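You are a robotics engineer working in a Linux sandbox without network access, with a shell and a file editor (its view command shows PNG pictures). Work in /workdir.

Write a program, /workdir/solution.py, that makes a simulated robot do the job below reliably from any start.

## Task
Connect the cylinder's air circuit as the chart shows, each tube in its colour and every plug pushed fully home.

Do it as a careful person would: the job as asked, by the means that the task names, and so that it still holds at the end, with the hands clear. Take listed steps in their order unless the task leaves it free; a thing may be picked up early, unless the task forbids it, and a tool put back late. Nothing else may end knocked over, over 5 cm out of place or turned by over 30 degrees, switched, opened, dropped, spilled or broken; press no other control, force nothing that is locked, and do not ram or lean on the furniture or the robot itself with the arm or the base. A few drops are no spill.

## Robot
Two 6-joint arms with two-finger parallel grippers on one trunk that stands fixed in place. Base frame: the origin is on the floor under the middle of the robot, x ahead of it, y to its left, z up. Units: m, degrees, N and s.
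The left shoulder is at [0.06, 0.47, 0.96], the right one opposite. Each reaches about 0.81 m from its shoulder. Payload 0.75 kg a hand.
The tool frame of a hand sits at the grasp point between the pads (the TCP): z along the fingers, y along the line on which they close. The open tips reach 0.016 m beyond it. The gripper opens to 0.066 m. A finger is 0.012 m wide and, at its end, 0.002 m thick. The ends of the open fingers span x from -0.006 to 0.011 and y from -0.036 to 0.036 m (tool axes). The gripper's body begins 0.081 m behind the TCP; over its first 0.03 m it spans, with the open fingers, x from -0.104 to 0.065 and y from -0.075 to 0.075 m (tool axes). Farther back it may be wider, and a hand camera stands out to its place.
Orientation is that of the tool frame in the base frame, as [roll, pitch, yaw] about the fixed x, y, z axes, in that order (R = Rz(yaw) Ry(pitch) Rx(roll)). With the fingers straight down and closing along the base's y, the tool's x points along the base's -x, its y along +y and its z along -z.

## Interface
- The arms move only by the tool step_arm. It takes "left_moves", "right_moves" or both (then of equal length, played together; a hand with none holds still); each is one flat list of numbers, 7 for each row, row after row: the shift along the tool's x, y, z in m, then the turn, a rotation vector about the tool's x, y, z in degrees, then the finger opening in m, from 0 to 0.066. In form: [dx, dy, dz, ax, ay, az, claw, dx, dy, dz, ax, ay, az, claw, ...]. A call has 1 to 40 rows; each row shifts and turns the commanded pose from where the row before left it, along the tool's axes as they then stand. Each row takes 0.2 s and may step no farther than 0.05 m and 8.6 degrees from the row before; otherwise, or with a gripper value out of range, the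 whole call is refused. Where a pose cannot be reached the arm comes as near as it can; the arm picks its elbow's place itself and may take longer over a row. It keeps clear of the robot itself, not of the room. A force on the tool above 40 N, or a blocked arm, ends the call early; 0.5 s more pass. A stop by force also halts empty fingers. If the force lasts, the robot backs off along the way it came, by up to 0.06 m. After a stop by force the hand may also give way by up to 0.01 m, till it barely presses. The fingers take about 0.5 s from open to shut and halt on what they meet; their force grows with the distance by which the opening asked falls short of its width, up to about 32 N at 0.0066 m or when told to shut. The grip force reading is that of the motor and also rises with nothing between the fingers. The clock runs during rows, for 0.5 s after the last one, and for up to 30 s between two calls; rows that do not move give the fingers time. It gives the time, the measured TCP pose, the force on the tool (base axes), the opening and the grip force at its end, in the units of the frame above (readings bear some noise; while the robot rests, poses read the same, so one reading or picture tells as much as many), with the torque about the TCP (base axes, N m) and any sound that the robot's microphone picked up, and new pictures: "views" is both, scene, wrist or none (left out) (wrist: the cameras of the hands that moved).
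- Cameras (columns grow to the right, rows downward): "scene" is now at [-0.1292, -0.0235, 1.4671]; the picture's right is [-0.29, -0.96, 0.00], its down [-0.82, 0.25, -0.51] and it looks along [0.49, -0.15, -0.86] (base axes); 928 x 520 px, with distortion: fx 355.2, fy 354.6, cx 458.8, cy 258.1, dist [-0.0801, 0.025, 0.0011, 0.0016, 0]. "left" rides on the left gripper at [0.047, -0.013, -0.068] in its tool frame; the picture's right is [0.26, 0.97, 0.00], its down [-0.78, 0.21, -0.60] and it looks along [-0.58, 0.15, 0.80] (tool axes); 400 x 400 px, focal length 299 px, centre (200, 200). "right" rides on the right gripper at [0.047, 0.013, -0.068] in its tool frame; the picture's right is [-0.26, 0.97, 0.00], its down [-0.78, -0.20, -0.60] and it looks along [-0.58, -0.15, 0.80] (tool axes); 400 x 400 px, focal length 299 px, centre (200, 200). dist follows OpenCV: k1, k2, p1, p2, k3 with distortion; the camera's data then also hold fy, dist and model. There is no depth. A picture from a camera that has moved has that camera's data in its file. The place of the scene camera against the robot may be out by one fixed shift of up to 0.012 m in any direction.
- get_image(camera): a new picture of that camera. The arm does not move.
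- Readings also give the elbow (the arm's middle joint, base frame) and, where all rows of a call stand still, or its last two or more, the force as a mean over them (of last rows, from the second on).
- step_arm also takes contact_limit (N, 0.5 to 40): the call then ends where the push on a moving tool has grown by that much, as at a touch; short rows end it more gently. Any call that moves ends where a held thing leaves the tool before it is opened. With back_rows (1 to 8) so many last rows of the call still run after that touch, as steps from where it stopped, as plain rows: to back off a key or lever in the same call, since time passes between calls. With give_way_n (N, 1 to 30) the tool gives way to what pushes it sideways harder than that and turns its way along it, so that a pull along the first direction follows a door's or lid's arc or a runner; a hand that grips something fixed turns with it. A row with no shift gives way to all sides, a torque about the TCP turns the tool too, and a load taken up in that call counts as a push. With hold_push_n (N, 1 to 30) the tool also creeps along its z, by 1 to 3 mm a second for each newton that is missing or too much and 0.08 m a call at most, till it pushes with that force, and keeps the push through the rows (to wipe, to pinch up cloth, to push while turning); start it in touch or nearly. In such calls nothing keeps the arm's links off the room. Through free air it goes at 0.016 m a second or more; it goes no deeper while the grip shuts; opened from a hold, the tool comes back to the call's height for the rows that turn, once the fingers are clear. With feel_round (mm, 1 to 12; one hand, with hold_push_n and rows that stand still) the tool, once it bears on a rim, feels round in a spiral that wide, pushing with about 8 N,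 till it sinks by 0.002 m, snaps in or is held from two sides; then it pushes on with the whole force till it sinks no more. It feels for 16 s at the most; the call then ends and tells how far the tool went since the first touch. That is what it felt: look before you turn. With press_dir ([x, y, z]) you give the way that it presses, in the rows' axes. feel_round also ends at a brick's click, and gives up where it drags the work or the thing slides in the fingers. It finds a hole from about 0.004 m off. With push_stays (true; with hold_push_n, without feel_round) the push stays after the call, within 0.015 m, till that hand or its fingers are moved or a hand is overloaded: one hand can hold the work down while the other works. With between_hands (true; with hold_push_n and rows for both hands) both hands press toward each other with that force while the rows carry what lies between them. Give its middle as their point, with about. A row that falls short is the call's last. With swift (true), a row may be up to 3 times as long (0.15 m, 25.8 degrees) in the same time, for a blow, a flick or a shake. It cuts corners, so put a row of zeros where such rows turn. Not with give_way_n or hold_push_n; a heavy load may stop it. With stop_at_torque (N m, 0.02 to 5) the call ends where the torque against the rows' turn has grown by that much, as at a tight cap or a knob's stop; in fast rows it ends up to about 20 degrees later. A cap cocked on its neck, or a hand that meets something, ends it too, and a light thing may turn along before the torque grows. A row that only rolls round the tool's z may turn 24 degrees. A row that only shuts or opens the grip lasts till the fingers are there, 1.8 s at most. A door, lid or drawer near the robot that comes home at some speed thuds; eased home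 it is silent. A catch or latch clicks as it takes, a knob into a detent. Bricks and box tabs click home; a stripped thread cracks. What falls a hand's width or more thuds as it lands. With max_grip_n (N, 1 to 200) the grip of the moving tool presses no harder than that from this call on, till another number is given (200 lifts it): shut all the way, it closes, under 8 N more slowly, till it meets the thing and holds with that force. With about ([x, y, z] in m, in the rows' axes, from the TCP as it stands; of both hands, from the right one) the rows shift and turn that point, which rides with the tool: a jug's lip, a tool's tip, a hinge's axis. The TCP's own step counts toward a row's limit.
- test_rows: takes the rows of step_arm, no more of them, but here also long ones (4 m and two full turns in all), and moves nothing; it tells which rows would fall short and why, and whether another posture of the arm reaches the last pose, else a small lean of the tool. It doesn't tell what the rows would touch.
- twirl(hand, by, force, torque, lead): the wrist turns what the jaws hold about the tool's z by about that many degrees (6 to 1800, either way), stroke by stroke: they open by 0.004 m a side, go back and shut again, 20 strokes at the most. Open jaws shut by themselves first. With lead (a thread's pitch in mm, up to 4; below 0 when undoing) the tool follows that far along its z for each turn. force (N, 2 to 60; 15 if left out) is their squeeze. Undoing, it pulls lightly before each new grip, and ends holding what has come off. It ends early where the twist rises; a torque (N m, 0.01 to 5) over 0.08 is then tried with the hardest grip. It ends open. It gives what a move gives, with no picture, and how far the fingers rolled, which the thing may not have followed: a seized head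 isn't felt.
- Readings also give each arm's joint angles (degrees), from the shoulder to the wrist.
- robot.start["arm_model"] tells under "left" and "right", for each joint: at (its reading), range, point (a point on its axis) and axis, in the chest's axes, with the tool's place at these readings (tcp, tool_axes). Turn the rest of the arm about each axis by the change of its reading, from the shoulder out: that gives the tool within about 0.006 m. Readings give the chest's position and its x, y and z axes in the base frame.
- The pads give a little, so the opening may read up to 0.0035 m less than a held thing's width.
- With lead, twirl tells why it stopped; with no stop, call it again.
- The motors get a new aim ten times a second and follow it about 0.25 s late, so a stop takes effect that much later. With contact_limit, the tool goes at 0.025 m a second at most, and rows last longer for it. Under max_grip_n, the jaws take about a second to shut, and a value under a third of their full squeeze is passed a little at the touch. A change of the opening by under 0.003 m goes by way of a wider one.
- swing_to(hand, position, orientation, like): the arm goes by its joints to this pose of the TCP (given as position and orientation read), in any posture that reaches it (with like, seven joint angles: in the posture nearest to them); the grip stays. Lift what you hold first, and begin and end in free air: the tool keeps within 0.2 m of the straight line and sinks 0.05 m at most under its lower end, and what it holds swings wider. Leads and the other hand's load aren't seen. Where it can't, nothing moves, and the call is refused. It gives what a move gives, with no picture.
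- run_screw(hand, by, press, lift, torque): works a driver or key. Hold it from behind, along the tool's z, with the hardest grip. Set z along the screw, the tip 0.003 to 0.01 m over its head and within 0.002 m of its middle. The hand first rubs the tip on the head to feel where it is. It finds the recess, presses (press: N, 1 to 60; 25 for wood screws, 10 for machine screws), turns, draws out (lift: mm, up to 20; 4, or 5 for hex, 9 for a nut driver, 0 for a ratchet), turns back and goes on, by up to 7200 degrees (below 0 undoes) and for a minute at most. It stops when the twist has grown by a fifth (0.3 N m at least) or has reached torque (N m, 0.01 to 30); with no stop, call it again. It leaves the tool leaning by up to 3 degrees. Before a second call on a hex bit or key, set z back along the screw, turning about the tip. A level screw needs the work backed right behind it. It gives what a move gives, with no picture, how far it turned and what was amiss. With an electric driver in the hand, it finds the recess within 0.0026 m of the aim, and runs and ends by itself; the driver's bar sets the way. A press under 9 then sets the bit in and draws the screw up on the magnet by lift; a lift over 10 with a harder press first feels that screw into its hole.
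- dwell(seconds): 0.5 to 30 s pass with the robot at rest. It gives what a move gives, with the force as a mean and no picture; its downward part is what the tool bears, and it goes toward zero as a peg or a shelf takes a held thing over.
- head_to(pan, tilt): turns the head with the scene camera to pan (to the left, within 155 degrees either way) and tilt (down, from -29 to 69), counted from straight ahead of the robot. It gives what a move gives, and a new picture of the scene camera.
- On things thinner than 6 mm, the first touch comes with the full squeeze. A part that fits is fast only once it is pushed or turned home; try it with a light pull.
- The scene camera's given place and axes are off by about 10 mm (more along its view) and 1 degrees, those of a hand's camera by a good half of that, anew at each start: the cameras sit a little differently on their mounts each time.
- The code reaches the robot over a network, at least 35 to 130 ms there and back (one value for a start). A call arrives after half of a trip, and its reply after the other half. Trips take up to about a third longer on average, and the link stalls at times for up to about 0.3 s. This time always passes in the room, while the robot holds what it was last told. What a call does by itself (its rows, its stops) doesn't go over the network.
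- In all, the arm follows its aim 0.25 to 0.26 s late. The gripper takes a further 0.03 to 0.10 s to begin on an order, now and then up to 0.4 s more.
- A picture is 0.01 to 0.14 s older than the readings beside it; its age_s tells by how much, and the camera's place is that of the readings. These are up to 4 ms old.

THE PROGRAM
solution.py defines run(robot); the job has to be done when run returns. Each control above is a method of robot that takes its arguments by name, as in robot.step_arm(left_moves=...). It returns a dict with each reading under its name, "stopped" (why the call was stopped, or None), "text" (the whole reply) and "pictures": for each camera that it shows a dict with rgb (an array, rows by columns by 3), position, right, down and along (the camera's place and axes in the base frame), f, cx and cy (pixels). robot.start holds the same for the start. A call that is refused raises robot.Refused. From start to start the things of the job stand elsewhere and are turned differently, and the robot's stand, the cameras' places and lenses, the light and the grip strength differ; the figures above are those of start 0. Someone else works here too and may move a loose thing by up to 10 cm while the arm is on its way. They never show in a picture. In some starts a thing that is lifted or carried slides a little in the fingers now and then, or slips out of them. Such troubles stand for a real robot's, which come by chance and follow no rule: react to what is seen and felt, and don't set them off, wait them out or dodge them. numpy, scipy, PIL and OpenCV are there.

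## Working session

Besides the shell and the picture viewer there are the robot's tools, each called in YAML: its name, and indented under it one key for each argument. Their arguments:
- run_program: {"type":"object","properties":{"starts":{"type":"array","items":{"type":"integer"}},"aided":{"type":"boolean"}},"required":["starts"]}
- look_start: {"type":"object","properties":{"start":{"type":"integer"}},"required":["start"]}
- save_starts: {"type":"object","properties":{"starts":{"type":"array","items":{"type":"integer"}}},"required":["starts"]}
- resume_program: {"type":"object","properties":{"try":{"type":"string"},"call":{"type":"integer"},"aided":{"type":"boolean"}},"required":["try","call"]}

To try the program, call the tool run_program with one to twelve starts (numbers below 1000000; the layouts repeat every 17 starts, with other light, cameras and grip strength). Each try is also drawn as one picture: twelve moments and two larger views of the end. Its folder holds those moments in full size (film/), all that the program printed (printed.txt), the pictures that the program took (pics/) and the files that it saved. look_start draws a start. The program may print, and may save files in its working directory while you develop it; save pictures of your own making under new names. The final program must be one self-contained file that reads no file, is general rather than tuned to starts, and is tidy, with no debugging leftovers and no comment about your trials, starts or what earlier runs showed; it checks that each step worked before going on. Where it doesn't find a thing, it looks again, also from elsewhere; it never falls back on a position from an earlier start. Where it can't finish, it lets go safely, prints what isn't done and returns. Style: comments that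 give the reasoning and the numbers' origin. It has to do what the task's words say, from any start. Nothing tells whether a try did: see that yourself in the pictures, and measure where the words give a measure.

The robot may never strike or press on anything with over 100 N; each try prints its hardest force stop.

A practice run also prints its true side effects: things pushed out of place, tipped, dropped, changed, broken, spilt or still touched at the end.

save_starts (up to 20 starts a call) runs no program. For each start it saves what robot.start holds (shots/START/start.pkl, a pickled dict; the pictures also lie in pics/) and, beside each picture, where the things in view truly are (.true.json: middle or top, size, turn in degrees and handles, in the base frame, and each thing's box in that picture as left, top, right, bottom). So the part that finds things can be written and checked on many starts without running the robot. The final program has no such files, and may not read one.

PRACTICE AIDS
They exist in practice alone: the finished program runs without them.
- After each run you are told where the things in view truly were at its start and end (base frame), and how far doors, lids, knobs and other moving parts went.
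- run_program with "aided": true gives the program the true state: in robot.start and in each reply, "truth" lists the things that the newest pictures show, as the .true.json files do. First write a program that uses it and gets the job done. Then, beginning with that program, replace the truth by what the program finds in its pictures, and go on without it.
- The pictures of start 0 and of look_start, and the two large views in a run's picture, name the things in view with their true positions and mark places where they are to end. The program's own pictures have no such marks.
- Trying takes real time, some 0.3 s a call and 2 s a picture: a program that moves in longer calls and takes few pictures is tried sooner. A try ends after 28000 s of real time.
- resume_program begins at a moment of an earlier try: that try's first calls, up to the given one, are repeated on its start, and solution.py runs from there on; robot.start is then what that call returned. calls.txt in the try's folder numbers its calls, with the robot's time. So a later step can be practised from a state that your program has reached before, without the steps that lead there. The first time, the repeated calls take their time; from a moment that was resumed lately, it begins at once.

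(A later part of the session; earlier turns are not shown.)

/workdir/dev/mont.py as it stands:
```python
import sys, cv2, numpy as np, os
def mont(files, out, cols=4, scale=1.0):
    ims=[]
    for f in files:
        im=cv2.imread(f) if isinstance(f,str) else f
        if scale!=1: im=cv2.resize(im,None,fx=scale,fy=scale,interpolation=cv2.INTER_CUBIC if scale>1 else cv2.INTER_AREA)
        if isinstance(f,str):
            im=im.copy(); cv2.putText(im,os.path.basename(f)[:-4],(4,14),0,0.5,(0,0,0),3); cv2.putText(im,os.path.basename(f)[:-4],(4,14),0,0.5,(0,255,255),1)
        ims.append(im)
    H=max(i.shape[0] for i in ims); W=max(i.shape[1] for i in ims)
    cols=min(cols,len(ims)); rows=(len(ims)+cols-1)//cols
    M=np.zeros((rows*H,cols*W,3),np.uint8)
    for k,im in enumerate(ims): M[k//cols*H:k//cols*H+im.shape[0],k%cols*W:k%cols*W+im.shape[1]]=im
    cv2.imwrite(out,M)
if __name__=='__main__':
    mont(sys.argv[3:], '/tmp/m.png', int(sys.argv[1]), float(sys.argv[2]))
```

```bash
cd /workdir/runs; ls 017_start0 | head -100; cat 017_start0/dbg.txt | cut -c1-260
```

```text
calls.txt
d008_survey.jpg
d014_survey.jpg
d017_survey.jpg
d020_survey.jpg
d024_scene_red.jpg
d026_lying.jpg
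d028_lying.jpg
d037_hang.jpg
d040_portM4.jpg
d042_portM4.jpg
d050_seatedM4.jpg
d056_scene_red.jpg
d058_lying.jpg
d060_lying.jpg
d071_scene_red.jpg
d073_lying.jpg
d075_lying.jpg
d086_scene_red.jpg
d088_lying.jpg
d090_lying.jpg
d104_scene_red.jpg
d106_lying.jpg
d108_lying.jpg
d120_scene_red.jpg
d122_lying.jpg
d124_lying.jpg
d136_scene_red.jpg
d138_lying.jpg
d140_lying.jpg
d151_scene_red.jpg
d153_lying.jpg
d155_lying.jpg
d166_scene_red.jpg
d168_lying.jpg
d170_lying.jpg
d190_scene_red.jpg
d192_lying.jpg
d194_lying.jpg
d203_hang.jpg
d206_portM2.jpg
d208_portM2.jpg
d223_portM2.jpg
d226_portM2.jpg
d234_scene_red.jpg
d236_lying.jpg
d238_lying.jpg
d246_hang.jpg
d249_portM2.jpg
d251_portM2.jpg
d262_portM2.jpg
d265_portM2.jpg
d273_scene_red.jpg
d275_lying.jpg
d277_lying.jpg
d286_hang.jpg
d289_portM2.jpg
d291_portM2.jpg
d305_portM2.jpg
d308_portM2.jpg
d310_portM2.jpg
d321_seatedM2.jpg
d327_scene_red.jpg
d329_lying.jpg
d331_lying.jpg
d340_portR.jpg
d342_portR.jpg
d355_portR.jpg
d363_scene_red.jpg
d364_scene_red.jpg
d365_scene_red.jpg
d366_scene_yellow.jpg
d368_lying.jpg
d370_lying.jpg
d378_hang.jpg
d381_portP2.jpg
d383_portP2.jpg
d396_portP2.jpg
d399_portP2.jpg
d407_scene_yellow.jpg
d409_lying.jpg
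d411_notfound.jpg
d415_scene_yellow.jpg
d417_lying.jpg
d419_notfound.jpg
d423_scene_yellow.jpg
d425_lying.jpg
d427_notfound.jpg
d431_scene_yellow.jpg
d433_lying.jpg
d435_notfound.jpg
d439_scene_yellow.jpg
d441_lying.jpg
d443_notfound.jpg
d447_scene_yellow.jpg
d449_lying.jpg
d451_notfound.jpg
d455_scene_yellow.jpg
d457_lying.jpg
d459_notfound.jpg
  8 survey left shift [-2.9  1.3 16.2] 0.27 [ -7.4 -15.2   1.8] [ 0.9 -1.8 -1.9] 5
 14 survey right shift [1.9 6.1 2.6] 0.16 [-12.5 -13.7   4.6] [-2.   0.   0.8] 4
 17 survey right shift [-1.3  4.4 12.1] 0.22 [ -5.1 -10.8  -1.9] [-1.9  0.9  1.1] 4
 20 survey right shift [-1.2  4.5 11.8] 0.25 [ -2.7 -12.9  -0.8] [-2.2 -0.4  0.5] 6
 23 bench [ 0.483 -0.077  0.791] scene error [ -5.1 -14.1   0. ] [array([-2.4, -1.2,  1.8]), array([ 2.4,  1.2, -0.8])]
 24 scene red 0.73 (27,333) -90; 0.68 (173,318) -100; 0.65 (75,327) -100; 0.60 (225,313) -100;
 24 FIRST red M4 Grasp(cost=0.0, hand='left', slant=55, swing=0, roll=0, flipped=False) [ 27.1 333.1 -44.7] site [-165.5  118.7  -44.7] 140
 26   lying 0.48 [-10.3  -1.2  -4.3] yaw -90->-95 pitch 2
 26   grasp Grasp(cost=0.0, hand='left', slant=55, swing=0, roll=0, flipped=False)
 28   lying 0.45 [-1.1 -1.5  0.2] yaw -95->-95 pitch 3
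 31   down [-1.6 -0.3  0.9] [-4.5  2.7  3.8]
 34   held 0.53 gap 0.0116 ahead 3.4 deep 5.8 y -0.2 slant 52 side -2
 40   held 0.46 gap 0.0116 ahead 3.6 deep 5.3 y -0.0 slant 52 side -1
 40   port M4 0.78 [-5.1 -2.   0.9] tip [-5.1 17.9 16.5] tilt [-1.1913 -0.6441]
 42   held 0.48 gap 0.0116 ahead 3.5 deep 5.5 y -0.1 slant 52 side -1
 42   port M4 0.73 [-0.9  0.5  0.6] tip [-0.7 -0.1  5.7] tilt [ 0.2622 -0.285 ]
 42   settled [-0.7 -0.1  5.7]
 43   touch [ 0.6 -0.4 -3. ] [-5.4  6.8  3.2]
 44 !! step_arm t 87.9 stopped: stopped in row 5 (left hand): it sank and bears again, or is held from two sides; the commanded pose is now the measured one [([0.4964, -0.1171, 0.8236], [1.2, -1.7, 4.7], [53.3, 61.2, 0.0, 50.4, 0.6, 14.6, -4.4])]
 44   felt [ 1.8 -3.1 -9.4] [ 1.2 -1.7  4.7] ['the left tool went since the first touch: [0.0008, -0.0009, -0.0057]', 'stopped in row 5 (left hand): it sank and bears again, or is held from two sides; the commanded pose is now the measured one']
 45   push 6 [ 2.  -3.6 -9.5] [-4.4  4.8  6.6]
 46   push 11 [ 2.  -3.7 -9.6] [-0.4 -0.5 11. ]
 47   push 16 [  1.5  -3.5 -10.8] [ 6.  -7.1  9.5]
 48    heard: snap
 48   push 21 [  1.2  -2.6 -13.4] [  9.9 -12.6  16.3]
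 50   held 0.41 gap 0.0116 ahead 3.2 deep 5.9 y 0.0 slant 54 side -1
 50   seated tip [  0.1  -0.6 -13. ]
 56 scene red 0.84 (-118,236) 130; 0.68 (173,318) -100; 0.61 (225,313) -100; 0.52 (-64,108) 80;
 56   gaps [0.]
 56 relocate Grasp(cost=0.0, hand='left', slant=90, swing=0, roll=0, flipped=False) [-173.2  125.1  -44.7] 140
 58   lying 0.52 [ 0.5 -1.7  2.7] yaw 130->111 pitch -12
 58   grasp Grasp(cost=0.0, hand='left', slant=90, swing=0, roll=0, flipped=False)
 60   lying 0.51 [-2.7 -1.2 -0.4] yaw 111->110 pitch -14
 62   down [-1.9  0.6 -0.7] [-1.   2.3  1.2]
 65   held 0.48 gap 0.0116 ahead 1.5 deep 6.8 y -0.1 slant 87 side -1
 71 scene red 0.85 (-111,235) 119; 0.67 (173,318) -100; 0.62 (225,313) -100; 0.47 (-72,61) -100;
 71   gaps [0.]
 71 relocate Grasp(cost=0.0, hand='left', slant=90, swing=0, roll=0, flipped=False) [-173.2  125.1  -44.7] 140
 73   lying 0.51 [-1.8 -3.7  3.4] yaw 120->110 pitch -15
 73   grasp Grasp(cost=0.0, hand='left', slant=90, swing=0, roll=0, flipped=False)
 75   lying 0.54 [-3.4 -0.8  0.3] yaw 110->109 pitch -16
 79   down [ 0.6 -0.7  7.4] [-9.5 10.5 24.9]
 80   missed, gap 0.0
 86 scene red 0.78 (-114,235) 100; 0.67 (173,318) -100; 0.60 (225,313) -100; 0.49 (-101,192) 90;
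 86   gaps [0.]
 86 relocate Grasp(cost=0.6944444444444445, hand='left', slant=90, swing=10, roll=0, flipped=False) [-173.2  125.1  -44.7] 140
 88   lying 0.46 [-1.6 -4.6  1.9] yaw 100->95 pitch -7
 88   grasp Grasp(cost=2.777777777777778, hand='left', slant=90, swing=20, roll=0, flipped=False)
 90   lying 0.52 [-1.3 -1.1 -0.8] yaw 95->96 pitch -5
 95   down [1.4 0.5 2.3] [-1.4  1.3  1.6]
 98   held 0.43 gap 0.0113 ahead 4.5 deep 4.9 y 0.3 slant 88 side 1
104 scene red 0.84 (-111,235) 119; 0.67 (173,318) -100; 0.60 (225,313) -100; 0.46 (-72,60) -100;
104   gaps [0.]
104 relocate Grasp(cost=0.0, hand='left', slant=90, swing=0, roll=0, flipped=False) [-173.2  125.1  -44.7] 140
106   lying 0.52 [-1.9 -3.5  3.5] yaw 120->111 pitch -15
106   grasp Grasp(cost=0.0, hand='left', slant=90, swing=0, roll=0, flipped=False)
108   lying 0.54 [-3.9 -1.4 -0.1] yaw 111->111 pitch -17
111   down [-0.7  0.2 -0.8] [-3.   3.1  1.6]
114   held 0.42 gap 0.0116 ahead 1.3 deep 5.8 y 0.1 slant 89 side 0
120 scene red 0.84 (-111,237) 119; 0.67 (173,318) -100; 0.60 (225,313) -100; 0.47 (-69,129) 90;
120   gaps [0.]
120 relocate Grasp(cost=0.0, hand='left', slant=90, swing=0, roll=0, flipped=False) [-173.2  125.1  -44.7] 140
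122   lying 0.52 [-2.1 -3.2  4. ] yaw 120->110 pitch -15
122   grasp Grasp(cost=0.0, hand='left', slant=90, swing=0, roll=0, flipped=False)
124   lying 0.53 [-3.1 -1.3 -0.6] yaw 110->110 pitch -17
127   down [-0.6  0.8  0.4] [-1.7  2.1  2.6]
130   held 0.45 gap 0.0116 ahead 1.0 deep 4.6 y 0.2 slant 87 side 0
136 scene red 0.88 (-111,235) 119; 0.67 (173,318) -100; 0.61 (225,313) -100; 0.53 (-64,88) -80;
136   gaps [0.]
136 relocate Grasp(cost=0.0, hand='left', slant=90, swing=0, roll=0, flipped=False) [-173.2  125.1  -44.7] 140
138   lying 0.52 [-2.2 -3.   3.9] yaw 120->111 pitch -16
138   grasp Grasp(cost=0.0, hand='left', slant=90, swing=0, roll=0, flipped=False)
140   lying 0.54 [-3.6 -1.2 -0.4] yaw 111->111 pitch -17
142   down [-1.1  1.3 -0.6] [-3.   2.4  0.9]
145   held 0.41 gap 0.0116 ahead 1.0 deep 4.9 y 0.1 slant 91 side -1
151 scene red 0.84 (-111,235) 119; 0.68 (173,318) -100; 0.61 (225,313) -100; 0.54 (-64,87) -80;
151   gaps [0.]
151 relocate Grasp(cost=0.0, hand='left', slant=90, swing=0, roll=0, flipped=False) [-173.2  125.1  -44.7] 140
153   lying 0.52 [-2.3 -3.7  4.2] yaw 120->112 pitch -15
153   grasp Grasp(cost=0.0, hand='left', slant=90, swing=0, roll=0, flipped=False)
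155   lying 0.54 [-3.4 -1.1 -0.4] yaw 112->111 pitch -16
157   down [-1.2  1.  -1.6] [-2.1  2.6  1.8]
160   held 0.37 gap 0.0116 ahead 0.5 deep 6.8 y 0.0 slant 89 side -0
166 scene red 0.87 (-111,238) 119; 0.67 (173,318) -100; 0.61 (225,313) -100; 0.48 (-89,187) 100;
166 relocate Grasp(cost=1.6944444444444446, hand='left', slant=75, swing=10, roll=0, flipped=False) [-160.    -2.9  -44.7] -90
168   lying 0.50 [-0.8 -2.3  0. ] yaw 120->110 pitch -12
168   grasp Grasp(cost=1.0, hand='left', slant=75, swing=0, roll=0, flipped=False)
170   lying 0.55 [-2.4 -2.   3.5] yaw 110->111 pitch -16
177   down [-0.4  1.2 -0.9] [ 1.2 -1.   1.4]
180   held 0.47 gap 0.0119 ahead 0.3 deep 5.8 y -0.0 slant 72 side 0
190 scene red 0.82 (-163,-6) -100; 0.68 (173,318) -100; 0.61 (225,313) -100; 0.52 (-70,91) 170;
190 FIRST red M2 Grasp(cost=1.2, hand='right', slant=61, swing=0, roll=0, flipped=False) [-163.5   -6.8  -44.7] site [  69.4 -334.2  -44.7] -80
192   lying 0.47 [ 4.2 -0.7  4.9] yaw -100->-97 pitch -0
192   grasp Grasp(cost=1.2, hand='right', slant=61, swing=0, roll=0, flipped=False)
194   lying 0.48 [ 0.1  1.1 -1.6] yaw -97->-96 pitch -4
197   down [ 0.6  0.9 -0.5] [1.6 2.3 1.8]
200   held 0.53 gap 0.0116 ahead 1.6 deep 6.8 y -0.2 slant 56 side -1
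202    heard: pop
206   held 0.46 gap 0.0116 ahead 1.7 deep 6.6 y -0.2 slant 56 side -0
206   port M2 0.29 [-4.9  7.1 -1.3] tip [-12.1 -15.2  21.3] tilt [ 0.6726 -0.0855]
208   held 0.44 gap 0.0116 ahead 1.8 deep 6.5 y -0.2 slant 58 side 0
208   port M2 0.44 [ 4.6  1.6 -2.6] tip [-4.1 -0.9 11.9] tilt [-2.0064 -1.3737]
213   settled [-0.  -2.   4.3]
214   touch [1.9 1.2 3.2] [-6.6 -4.7  9.9]
215 !! step_arm t 319.9 stopped: stopped in row 5 (right hand): it sank and bears again, or is held from two sides; the commanded pose is now the measured one [([0.5081, -0.1555, 0.8139], [-1.9, -1.2, 2.6], [35.4, 34.1, 0.0, 113.1, 2.3, -24.0, -3.3])]
215   felt [ 3.7  4.5 -8.8] [-1.9 -1.2  2.6] ['the right tool went since the first touch: [0.0009, 0.0021, -0.0122]', 'stopped in row 5 (right hand): it sank and bears again, or is held from two sides; the commanded pose is now the measured one']
216   push 6 [ 4.3  4.5 -8.8] [-0.9 -1.7  3.3]
217   push 11 [ 4.4  4.3 -8.8] [0.9 1.5 8.4]
218   push 16 [ 4.3  4.2 -8.8] [ 1.8  0.7 13.3]
219   push 21 [ 4.2  4.1 -8.8] [ 5.9  2.  16.5]
223   held 0.44 gap 0.0116 ahead 1.8 deep 6.4 y -0.1 slant 57 side 0
223   port M2 -0.00 [ 1.5 -1.1  0.3] tip [ -8.8 -15.2  20.8] tilt [0.8379 0.9804]
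226   held 0.43 gap 0.0116 ahead 1.8 deep 6.4 y -0.2 slant 57 side 0
226   port M2 0.00 [18.1 -0.4  9.6] tip [-36.3  -0.2  15.8] tilt [0.6042 0.9975]
234 scene red 0.71 (30,-317) -109; 0.68 (173,318) -100; 0.61 (225,313) -100; 0.52 (60,1) 150;
234 FIRST red M2 Grasp(cost=0.0, hand='right', slant=55, swing=0, roll=0, flipped=False) [  30.1 -317.3  -44.7] site [  69.4 -334.2  -44.7] -80
236   lying 0.46 [3.7 0.8 4.5] yaw -110->-111 pitch 5
236   grasp Grasp(cost=0.6, hand='right', slant=58, swing=0, roll=0, flipped=False)
238   lying 0.48 [0.3 0.9 0.2] yaw -111->-111 pitch 6
240   down [ 0.2 -0.7  0.8] [-6.4 -2.6  2.1]
243   held 0.53 gap 0.0113 ahead 4.1 deep 5.6 y -0.2 slant 56 side -0
249   held 0.45 gap 0.0113 ahead 4.2 deep 5.1 y -0.2 slant 58 side 0
249   port M2 0.55 [-4.2 -1.4  2.3] tip [-14.9  -8.1  16.9] tilt [-2.1318 -1.4991]
251   held 0.45 gap 0.0113 ahead 4.2 deep 4.9 y -0.2 slant 58 side 0
251   port M2 0.52 [ 0.7  0.5 -0.3] tip [-1.4  1.   6.7] tilt [-0.4047 -0.0684]
252   settled [0.7 0.1 5.6]
253   touch [2.8 0.5 1. ] [-6.  -3.2  8.1]
254 !! step_arm t 380.0 stopped: stopped in row 5 (right hand): it sank and bears again, or is held from two sides; the commanded pose is now the measured one [([0.5019, -0.1523, 0.8156], [0.1, 0.3, 2.3], [36.9, 34.2, 0.0, 114.8, 6.9, -28.5, -6.4])]
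254   felt [  3.8  10.  -11.1] [0.1 0.3 2.3] ['the right tool went since the first touch: [0.0005, 0.0087, -0.0121]', 'stopped in row 5 (right hand): it sank and bears again, or is held from two sides; the commanded pose is now the measured one']
255   push 6 [  4.    9.9 -10.9] [-1.  -1.1  1.7]
256   push 11 [  4.3   9.8 -11.1] [-1.1  0.1  7.1]
257   push 16 [  4.3   9.6 -11. ] [ 3.5  2.9 11.1]
258   push 21 [  3.9   9.2 -10.8] [ 5.3  2.5 14.8]
262   held 0.46 gap 0.0113 ahead 4.1 deep 5.0 y -0.2 slant 57 side 0
262   port M2 -0.01 [15.3 -3.  19.6] tip [-22.2 -14.3   3.2] tilt [2.8215 2.1033]
265   held 0.43 gap 0.0113 ahead 4.1 deep 5.1 y -0.2 slant 57 side 0
265   port M2 0.07 [13.1  4.7 24.3] tip [-31.7  -5.7   0.2] tilt [2.7873 2.0691]
273 scene red 0.79 (4,-118) -90; 0.68 (173,318) -100; 0.67 (53,-310) -19; 0.60 (225,313) -100;
273 FIRST red M2 Grasp(cost=0.0, hand='right', slant=55, swing=0, roll=0, flipped=False) [  53.6 -310.7  -44.7] site [  69.4 -334.2  -44.7] -80
275   lying 0.48 [-1.5  4.1 -0.5] yaw -20->3 pitch 2
275   grasp Grasp(cost=0.0, hand='right', slant=55, swing=0, roll=0, flipped=False)
277   lying 0.49 [2.8 4.2 3.6] yaw 3->4 pitch 6
280   down [-0.4  0.1  1. ] [-8.8 -2.2  9.7]
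283   held 0.53 gap 0.0116 ahead 2.9 deep 5.6 y -0.2 slant 60 side -0
289   held 0.45 gap 0.0116 ahead 2.9 deep 5.4 y -0.2 slant 57 side 0
289   port M2 0.34 [ 2.1  1.4 -1.4] tip [-15.9  -9.   19.6] tilt [1.7214 1.2483]
291   held 0.45 gap 0.0116 ahead 2.9 deep 5.7 y -0.2 slant 59 side 0
291   port M2 0.49 [-1.6 -1.6  1.3] tip [0.7 1.4 6.2] tilt [-1.2939 -0.6669]
295   settled [0.5 0.2 6.4]
296   touch [ 1.  -0.4  1.1] [-4.3 -4.9  8.3]
297 !! step_arm t 446.6 stopped: stopped in row 5 (right hand): it sank and bears again, or is held from two sides; the commanded pose is now the measured one [([0.5022, -0.1524, 0.8146], [-0.5, -0.6, 2.8], [36.5, 34.2, 0.0, 114.4, 4.9, -27.4, -4.9])]
297   felt [  2.1   9.6 -10.8] [-0.5 -0.6  2.8] ['the right tool went since the first touch: [0.0006, 0.0089, -0.0121]', 'stopped in row 5 (right hand): it sank and bears again, or is held from two sides; the commanded pose is now the measured one']
298   push 6 [  2.4   9.5 -10.3] [ 1.3  1.1 -0.1]
299   push 11 [  2.1   9.2 -11. ] [3.1 1.9 6.1]
300   push 16 [  1.8   9.  -11. ] [ 5.4  1.6 10.9]
301   push 21 [  1.7   8.7 -11. ] [ 5.9  5.  15.5]
305   held 0.45 gap 0.0116 ahead 2.9 deep 5.4 y -0.2 slant 57 side 0
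305   port M2 0.02 [ 8.1 -1.2 16.8] tip [-16.5 -16.8   4.1] tilt [1.6815 1.4649]
308   held 0.44 gap 0.0116 ahead 2.9 deep 5.4 y -0.2 slant 57 side 0
308   port M2 0.22 [12.9  6.5 -8.2] tip [-33.1  -9.2  31.5] tilt [1.4877 1.6473]
310   held 0.41 gap 0.0116 ahead 2.9 deep 5.6 y -0.1 slant 59 side 0
310   port M2 0.60 [-12.4  -6.9   8.2] tip [10.8  7.6 -1.6] tilt [-1.2768 -0.7524]
313   settled [-0.3 -0.1  5.6]
314   touch [-0.3  1.   1.3] [-4.8 -4.2  6.3]
315 !! step_arm t 467.9 stopped: stopped in row 5 (right hand): it sank and bears again, or is held from two sides; the commanded pose is now the measured one [([0.497, -0.1634, 0.8198], [-1.2, -2.0, 4.2], [35.5, 32.1, 0.0, 117.0, 2.7, -27.3, -4.1])]
315   felt [-3.7 -1.3 -5.7] [-1.2 -2.   4.2] ['the right tool went since the first touch: [-0.0041, -0.0034, -0.0069]', 'stopped in row 5 (right hand): it sank and bears again, or is held from two sides; the commanded pose is now the measured one']
316   push 6 [-3.6 -1.5 -6.4] [-3.5 -2.8 11. ]
317   push 11 [-3.6 -1.8 -7.2] [-0.7  0.4 13.8]
318   push 16 [-3.8 -2.  -8.5] [ 7.7  4.7 14.5]
319    heard: snap
319   push 21 [ -3.7  -1.9 -10. ] [11.   6.3 16.4]
321   held 0.39 gap 0.0116 ahead 2.7 deep 5.7 y -0.1 slant 56 side 0
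321   seated tip [ -2.4  -0.2 -10.5]
327 scene red 0.76 (65,-366) 10; 0.67 (173,318) -100; 0.62 (225,313) -100;
327   gaps [0.]
327 SECOND red R Grasp(cost=0.0, hand='right', slant=55, swing=0, roll=0, flipped=False)
329   lying 0.50 [-2.8  9.1 -0.4] yaw 10->17 pitch 5
329   grasp Grasp(cost=0.6, hand='right', slant=58, swing=0, roll=0, flipped=False)
331   lying 0.48 [4.7 1.8 2. ] yaw 17->17 pitch 5
335   down [-0.4  0.7  0.6] [-4.3  0.7  4. ]
338   held 0.52 gap 0.0116 ahead 1.9 deep 5.1 y -0.2 slant 58 side -0
340   held 0.47 gap 0.0116 ahead 1.9 deep 4.7 y -0.2 slant 56 side 1
340   port R 0.65 [-0.4 -4.1  2.2] tip [-16.1 -10.   14.4] tilt [0.7524 1.1115]
342   held 0.49 gap 0.0116 ahead 1.9 deep 4.9 y -0.1 slant 55 side 0
342   port R 0.67 [ 0.8  0.6 -0.3] tip [-0.4 -1.7  6.8] tilt [1.5333 1.0146]
345   settled [-0.1 -0.3  4. ]
346   touch [ 0.3 -0.2 -2. ] [-1.7 -1.2  3.5]
347 !! step_arm t 527.3 stopped: stopped in row 5 (right hand): it sank and bears again, or is held from two sides; the commanded pose is now the measured one [([0.6153, -0.1301, 0.8166], [-1.5, -0.1, -1.3], [28.0, 46.9, 0.0, 83.7, -60.4, -13.2, 50.4])]
347   felt [ 0.8  0.9 -9.9] [-1.5 -0.1 -1.3] ['the right tool went since the first touch: [0.0008, -0.0002, -0.0057]', 'stopped in row 5 (right hand): it sank and bears again, or is held from two sides; the commanded pose is now the measured one']
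348   push 6 [ 0.6  0.8 -9.7] [5.7 4.8 0.3]
349   push 11 [ 0.6  0.8 -9.8] [6.2 3.2 8.9]
350   push 16 [ 0.6  0.6 -9.9] [ 3.3  2.7 10.7]
351   push 21 [  0.1   0.2 -10.9] [ 8.7  7.5 11.9]
354 !! step_arm t 533.3 stopped: stopped in row 1 (right hand): the force on the tool passed its limit at 40 N (the readings are from after the stop); the commanded pose is now the measured one [([0.6101, -0.139, 0.8231], [-3.3, -4.2, 3.9], [27.7, 44.7, 0.0, 8
355   held 0.39 gap 0.0000 ahead 6.3 deep -9.4 y 3.2 slant 66 side -1
355   port R 0.20 [-1.6 -1.5 -0.2] tip [  1.1   0.9 -10.1] tilt [-6.5094 -6.3327]
357   held 0.06 gap 0.0000 ahead 6.3 deep -9.4 y 3.2 slant 66 side -1
363 scene red 0.78 (198,-58) 170; 0.68 (173,318) -100; 0.61 (225,313) -100;
363   gaps [0.]
364 scene red 0.77 (198,-58) 170; 0.68 (173,318) -100; 0.61 (225,313) -100;
364   gaps [0.]
365 scene red 0.78 (198,-58) 170; 0.69 (173,318) -100; 0.61 (225,313) -100;
365   gaps [0.]
366 scene yellow 0.65 (6,-188) 80; 0.63 (-43,-180) 80;
366 FIRST yellow P2 Grasp(cost=0.0, hand='right', slant=55, swing=0, roll=0, flipped=False) [   6.8 -188.1  -44.7] site [-184.9   16.5  -44.7] -160
368   lying 0.53 [-2.6  3.  -1.2] yaw 80->82 pitch 1
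368   grasp Grasp(cost=0.0, hand='right', slant=55, swing=0, roll=0, flipped=False)
370   lying 0.52 [0.8 0.8 1.9] yaw 82->81 pitch 4
372   down [-2.2  0.2 -0.1] [-4.8 -1.6  5.3]
375   held 0.49 gap 0.0116 ahead 3.5 deep 4.3 y -0.1 slant 56 side 1
381   held 0.47 gap 0.0116 ahead 3.4 deep 4.7 y 0.0 slant 58 side 1
381   port P2 0.61 [ 0.5  3.9 -3. ] tip [-14.2 -19.4  19.2] tilt [-2.3085 -0.5358]
383   held 0.45 gap 0.0116 ahead 3.5 deep 4.6 y -0.0 slant 58 side 1
383   port P2 0.44 [ 1.2  2.6 -0.6] tip [-1.5 -0.8  8.8] tilt [ 0.3762 -0.1368]
386   settled [0.6 0.2 5. ]
387   touch [1.8 0.  2.5] [-2.2 -2.1  4.8]
388 !! step_arm t 594.4 stopped: stopped in row 5 (right hand): it sank and bears again, or is held from two sides; the commanded pose is now the measured one [([0.5278, 0.0298, 0.8138], [-0.8, 0.0, 0.5], [48.1, 52.4, 0.0, 75.2, 29.0, -8.8, -30.5])]
388   felt [ 4.3  3.  -9.8] [-0.8  0.   0.5] ['the right tool went since the first touch: [0.0007, 0.0018, -0.0125]', 'stops so far: 1, the hardest at 40 N', 'stopped in row 5 (right hand): it sank and bears again, or is held from two sides; the commanded pose
389   push 6 [ 4.4  2.3 -9.9] [1.5 2.8 5.5]
390   push 11 [ 4.4  2.  -9.8] [ 0.7 -0.2  9.4]
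391   push 16 [ 4.5  1.6 -9.9] [ 4.2  4.8 12.6]
392   push 21 [ 4.6  1.2 -9.9] [ 7.7  7.6 16.1]
396   held 0.46 gap 0.0116 ahead 3.5 deep 3.9 y -0.1 slant 53 side 1
396   port P2 -0.00 [ 2.1 -0.4  2.8] tip [ -4.2 -18.3  18.7] tilt [6.6747 4.6569]
399   held 0.45 gap 0.0116 ahead 3.4 deep 4.2 y -0.1 slant 52 side 1
399   port P2 0.00 [ 1.4  1.9 -0.6] tip [-18.4  -8.2  24.2] tilt [7.467  5.6031]
407 scene yellow 0.50 (-230,-20) -160; 0.50 (99,125) 130; 0.37 (-71,15) -160;
407 FIRST yellow P2 Grasp(cost=0.6944444444444445, hand='right', slant=55, swing=10, roll=0, flipped=False) [-230.6  -20.7  -44.7] site [-184.9   16.5  -44.7] -160
409   lying 0.55 [ 16.9  -5.1 -21.3] yaw -160->-153 pitch -33
409   grasp Grasp(cost=0.0, hand='right', slant=55, swing=0, roll=0, flipped=False)
415 scene yellow 0.50 (-230,-20) -160; 0.48 (103,126) 119; 0.37 (-41,20) -149;
415 FIRST yellow P2 Grasp(cost=0.6944444444444445, hand='right', slant=55, swing=10, roll=0, flipped=False) [-230.6  -20.7  -44.7] site [-184.9   16.5  -44.7] -160
417   lying 0.54 [ 17.1  -5.  -21.2] yaw -160->-153 pitch -33
417   grasp Grasp(cost=0.0, hand='right', slant=55, swing=0, roll=0, flipped=False)
423 scene yellow 0.52 (-230,-20) -160; 0.49 (99,125) 130; 0.37 (-43,20) -149;
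423 FIRST yellow P2 Grasp(cost=0.6944444444444445, hand='right', slant=55, swing=10, roll=0, flipped=False) [-230.6  -20.7  -44.7] site [-184.9   16.5  -44.7] -160
425   lying 0.56 [ 17.2  -5.  -19.3] yaw -160->-153 pitch -33
425   grasp Grasp(cost=0.0, hand='right', slant=55, swing=0, roll=0, flipped=False)
431 scene yellow 0.51 (-230,-20) -160; 0.49 (99,125) 130; 0.37 (-71,15) -160;
431 FIRST yellow P2 Grasp(cost=0.6944444444444445, hand='right', slant=55, swing=10, roll=0, flipped=False) [-230.6  -20.7  -44.7] site [-184.9   16.5  -44.7] -160
433   lying 0.54 [ 16.6  -5.8 -25.9] yaw -160->-154 pitch -32
433   grasp Grasp(cost=0.0, hand='right', slant=55, swing=0, roll=0, flipped=False)
439 scene yellow 0.50 (-228,-20) -160; 0.49 (103,126) 119; 0.37 (-41,20) -149;
439 FIRST yellow P2 Grasp(cost=1.2, hand='right', slant=61, swing=0, roll=0, flipped=False) [-228.6  -20.7  -44.7] site [-184.9   16.5  -44.7] -160
441   lying 0.54 [ 14.4  -5.3 -21.9] yaw -160->-153 pitch -33
441   grasp Grasp(cost=0.0, hand='right', slant=55, swing=0, roll=0, flipped=False)
447 scene yellow 0.50 (-230,-20) -160; 0.49 (103,126) 119; 0.38 (-43,20) -149;
447 FIRST yellow P2 Grasp(cost=0.6944444444444445, hand='right', slant=55, swing=10, roll=0, flipped=False) [-230.6  -20.7  -44.7] site [-184.9   16.5  -44.7] -160
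449   lying 0.54 [ 17.2  -4.7 -18.9] yaw -160->-153 pitch -33
449   grasp Grasp(cost=0.0, hand='right', slant=55, swing=0, roll=0, flipped=False)
455 scene yellow 0.50 (-230,-20) -160; 0.50 (103,126) 119; 0.38 (-43,20) -149;
455 FIRST yellow P2 Grasp(cost=0.6944444444444445, hand='right', slant=55, swing=10, roll=0, flipped=False) [-230.6  -20.7  -44.7] site [-184.9   16.5  -44.7] -160
457   lying 0.55 [ 16.7  -6.1 -24.7] yaw -160->-154 pitch -32
457   grasp Grasp(cost=0.0, hand='right', slant=55, swing=0, roll=0, flipped=False)
463 scene blue 0.78 (-110,299) -80; 0.71 (-59,306) -80; 0.56 (118,-222) 180; 0.50 (-139,475) 90; 0.44 (-145,430) -100;
463 FIRST blue A Grasp(cost=0.0, hand='left', slant=55, swing=0, roll=0, flipped=False) [-110.8  299.1  -44.7] site [-120.5  398.9  -44.7] 110
465   lying 0.49 [-6.2  0.5 -1.9] yaw -80->-83 pitch -1
465   grasp Grasp(cost=0.0, hand='left', slant=55, swing=0, roll=0, flipped=False)
467   lying 0.51 [-1.5 -2.1 -0.5] yaw -83->-83 pitch 0
471   down [-2.2 -0.1  0.5] [-2.3  1.4  2.4]
474   held 0.53 gap 0.0116 ahead 3.7 deep 5.2 y -0.1 slant 57 side -1
480   held 0.44 gap 0.0116 ahead 3.7 deep 4.9 y -0.1 slant 57 side -1
480   port A 0.74 [-2.6 -2.1  1. ] tip [-11.5  18.2  15.5] tilt [-0.9747 -1.2198]
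482   held 0.45 gap 0.0116 ahead 3.7 deep 5.0 y -0.0 slant 57 side -1
482   port A 0.50 [ 2.5 -2.2 -1.7] tip [-2.6  0.7  9.7] tilt [ 0.6384 -0.3363]
483   settled [ 0.  -0.2  4.3]
484   touch [ 0.2 -0.4 -3.3] [-6.   5.6  6. ]
485    heard: snap
485   push 6 [  0.3  -0.8 -12. ] [-4.2  3.2 10.7]
487   held 0.42 gap 0.0116 ahead 3.6 deep 5.4 y -0.0 slant 60 side -1
487   seated tip [ -0.9   0.8 -12.2]
493 scene blue 0.73 (-122,434) 140; 0.57 (118,-222) 180; 0.47 (9,171) -170; 0.43 (49,210) -40;
493   gaps [0. 0.]
493 SECOND blue P1 Grasp(cost=0.0, hand='left', slant=55, swing=0, roll=0, flipped=False)
495   lying 0.47 [ 0.7 -1.7 -2. ] yaw 140->137 pitch 2
495   grasp Grasp(cost=0.0, hand='left', slant=55, swing=0, roll=0, flipped=False)
```

```bash
cd /workdir/runs/017_start0; python3 ../../dev/mont.py 2 1 d024_scene_red.jpg d056_scene_red.jpg d190_scene_red.jpg d203_hang.jpg d273_scene_red.jpg d365_scene_red.jpg; cp /tmp/m.png /tmp/m1.png; python3 ../../dev/mont.py 4 1.2 d206_portM2.jpg d208_portM2.jpg d223_portM2.jpg d226_portM2.jpg d249_portM2.jpg d251_portM2.jpg d262_portM2.jpg d291_portM2.jpg d310_portM2.jpg d321_seatedM2.jpg d383_portP2.jpg d396_portP2.jpg; cp /tmp/m.png /tmp/m2.png
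```

```text
(no output)
```

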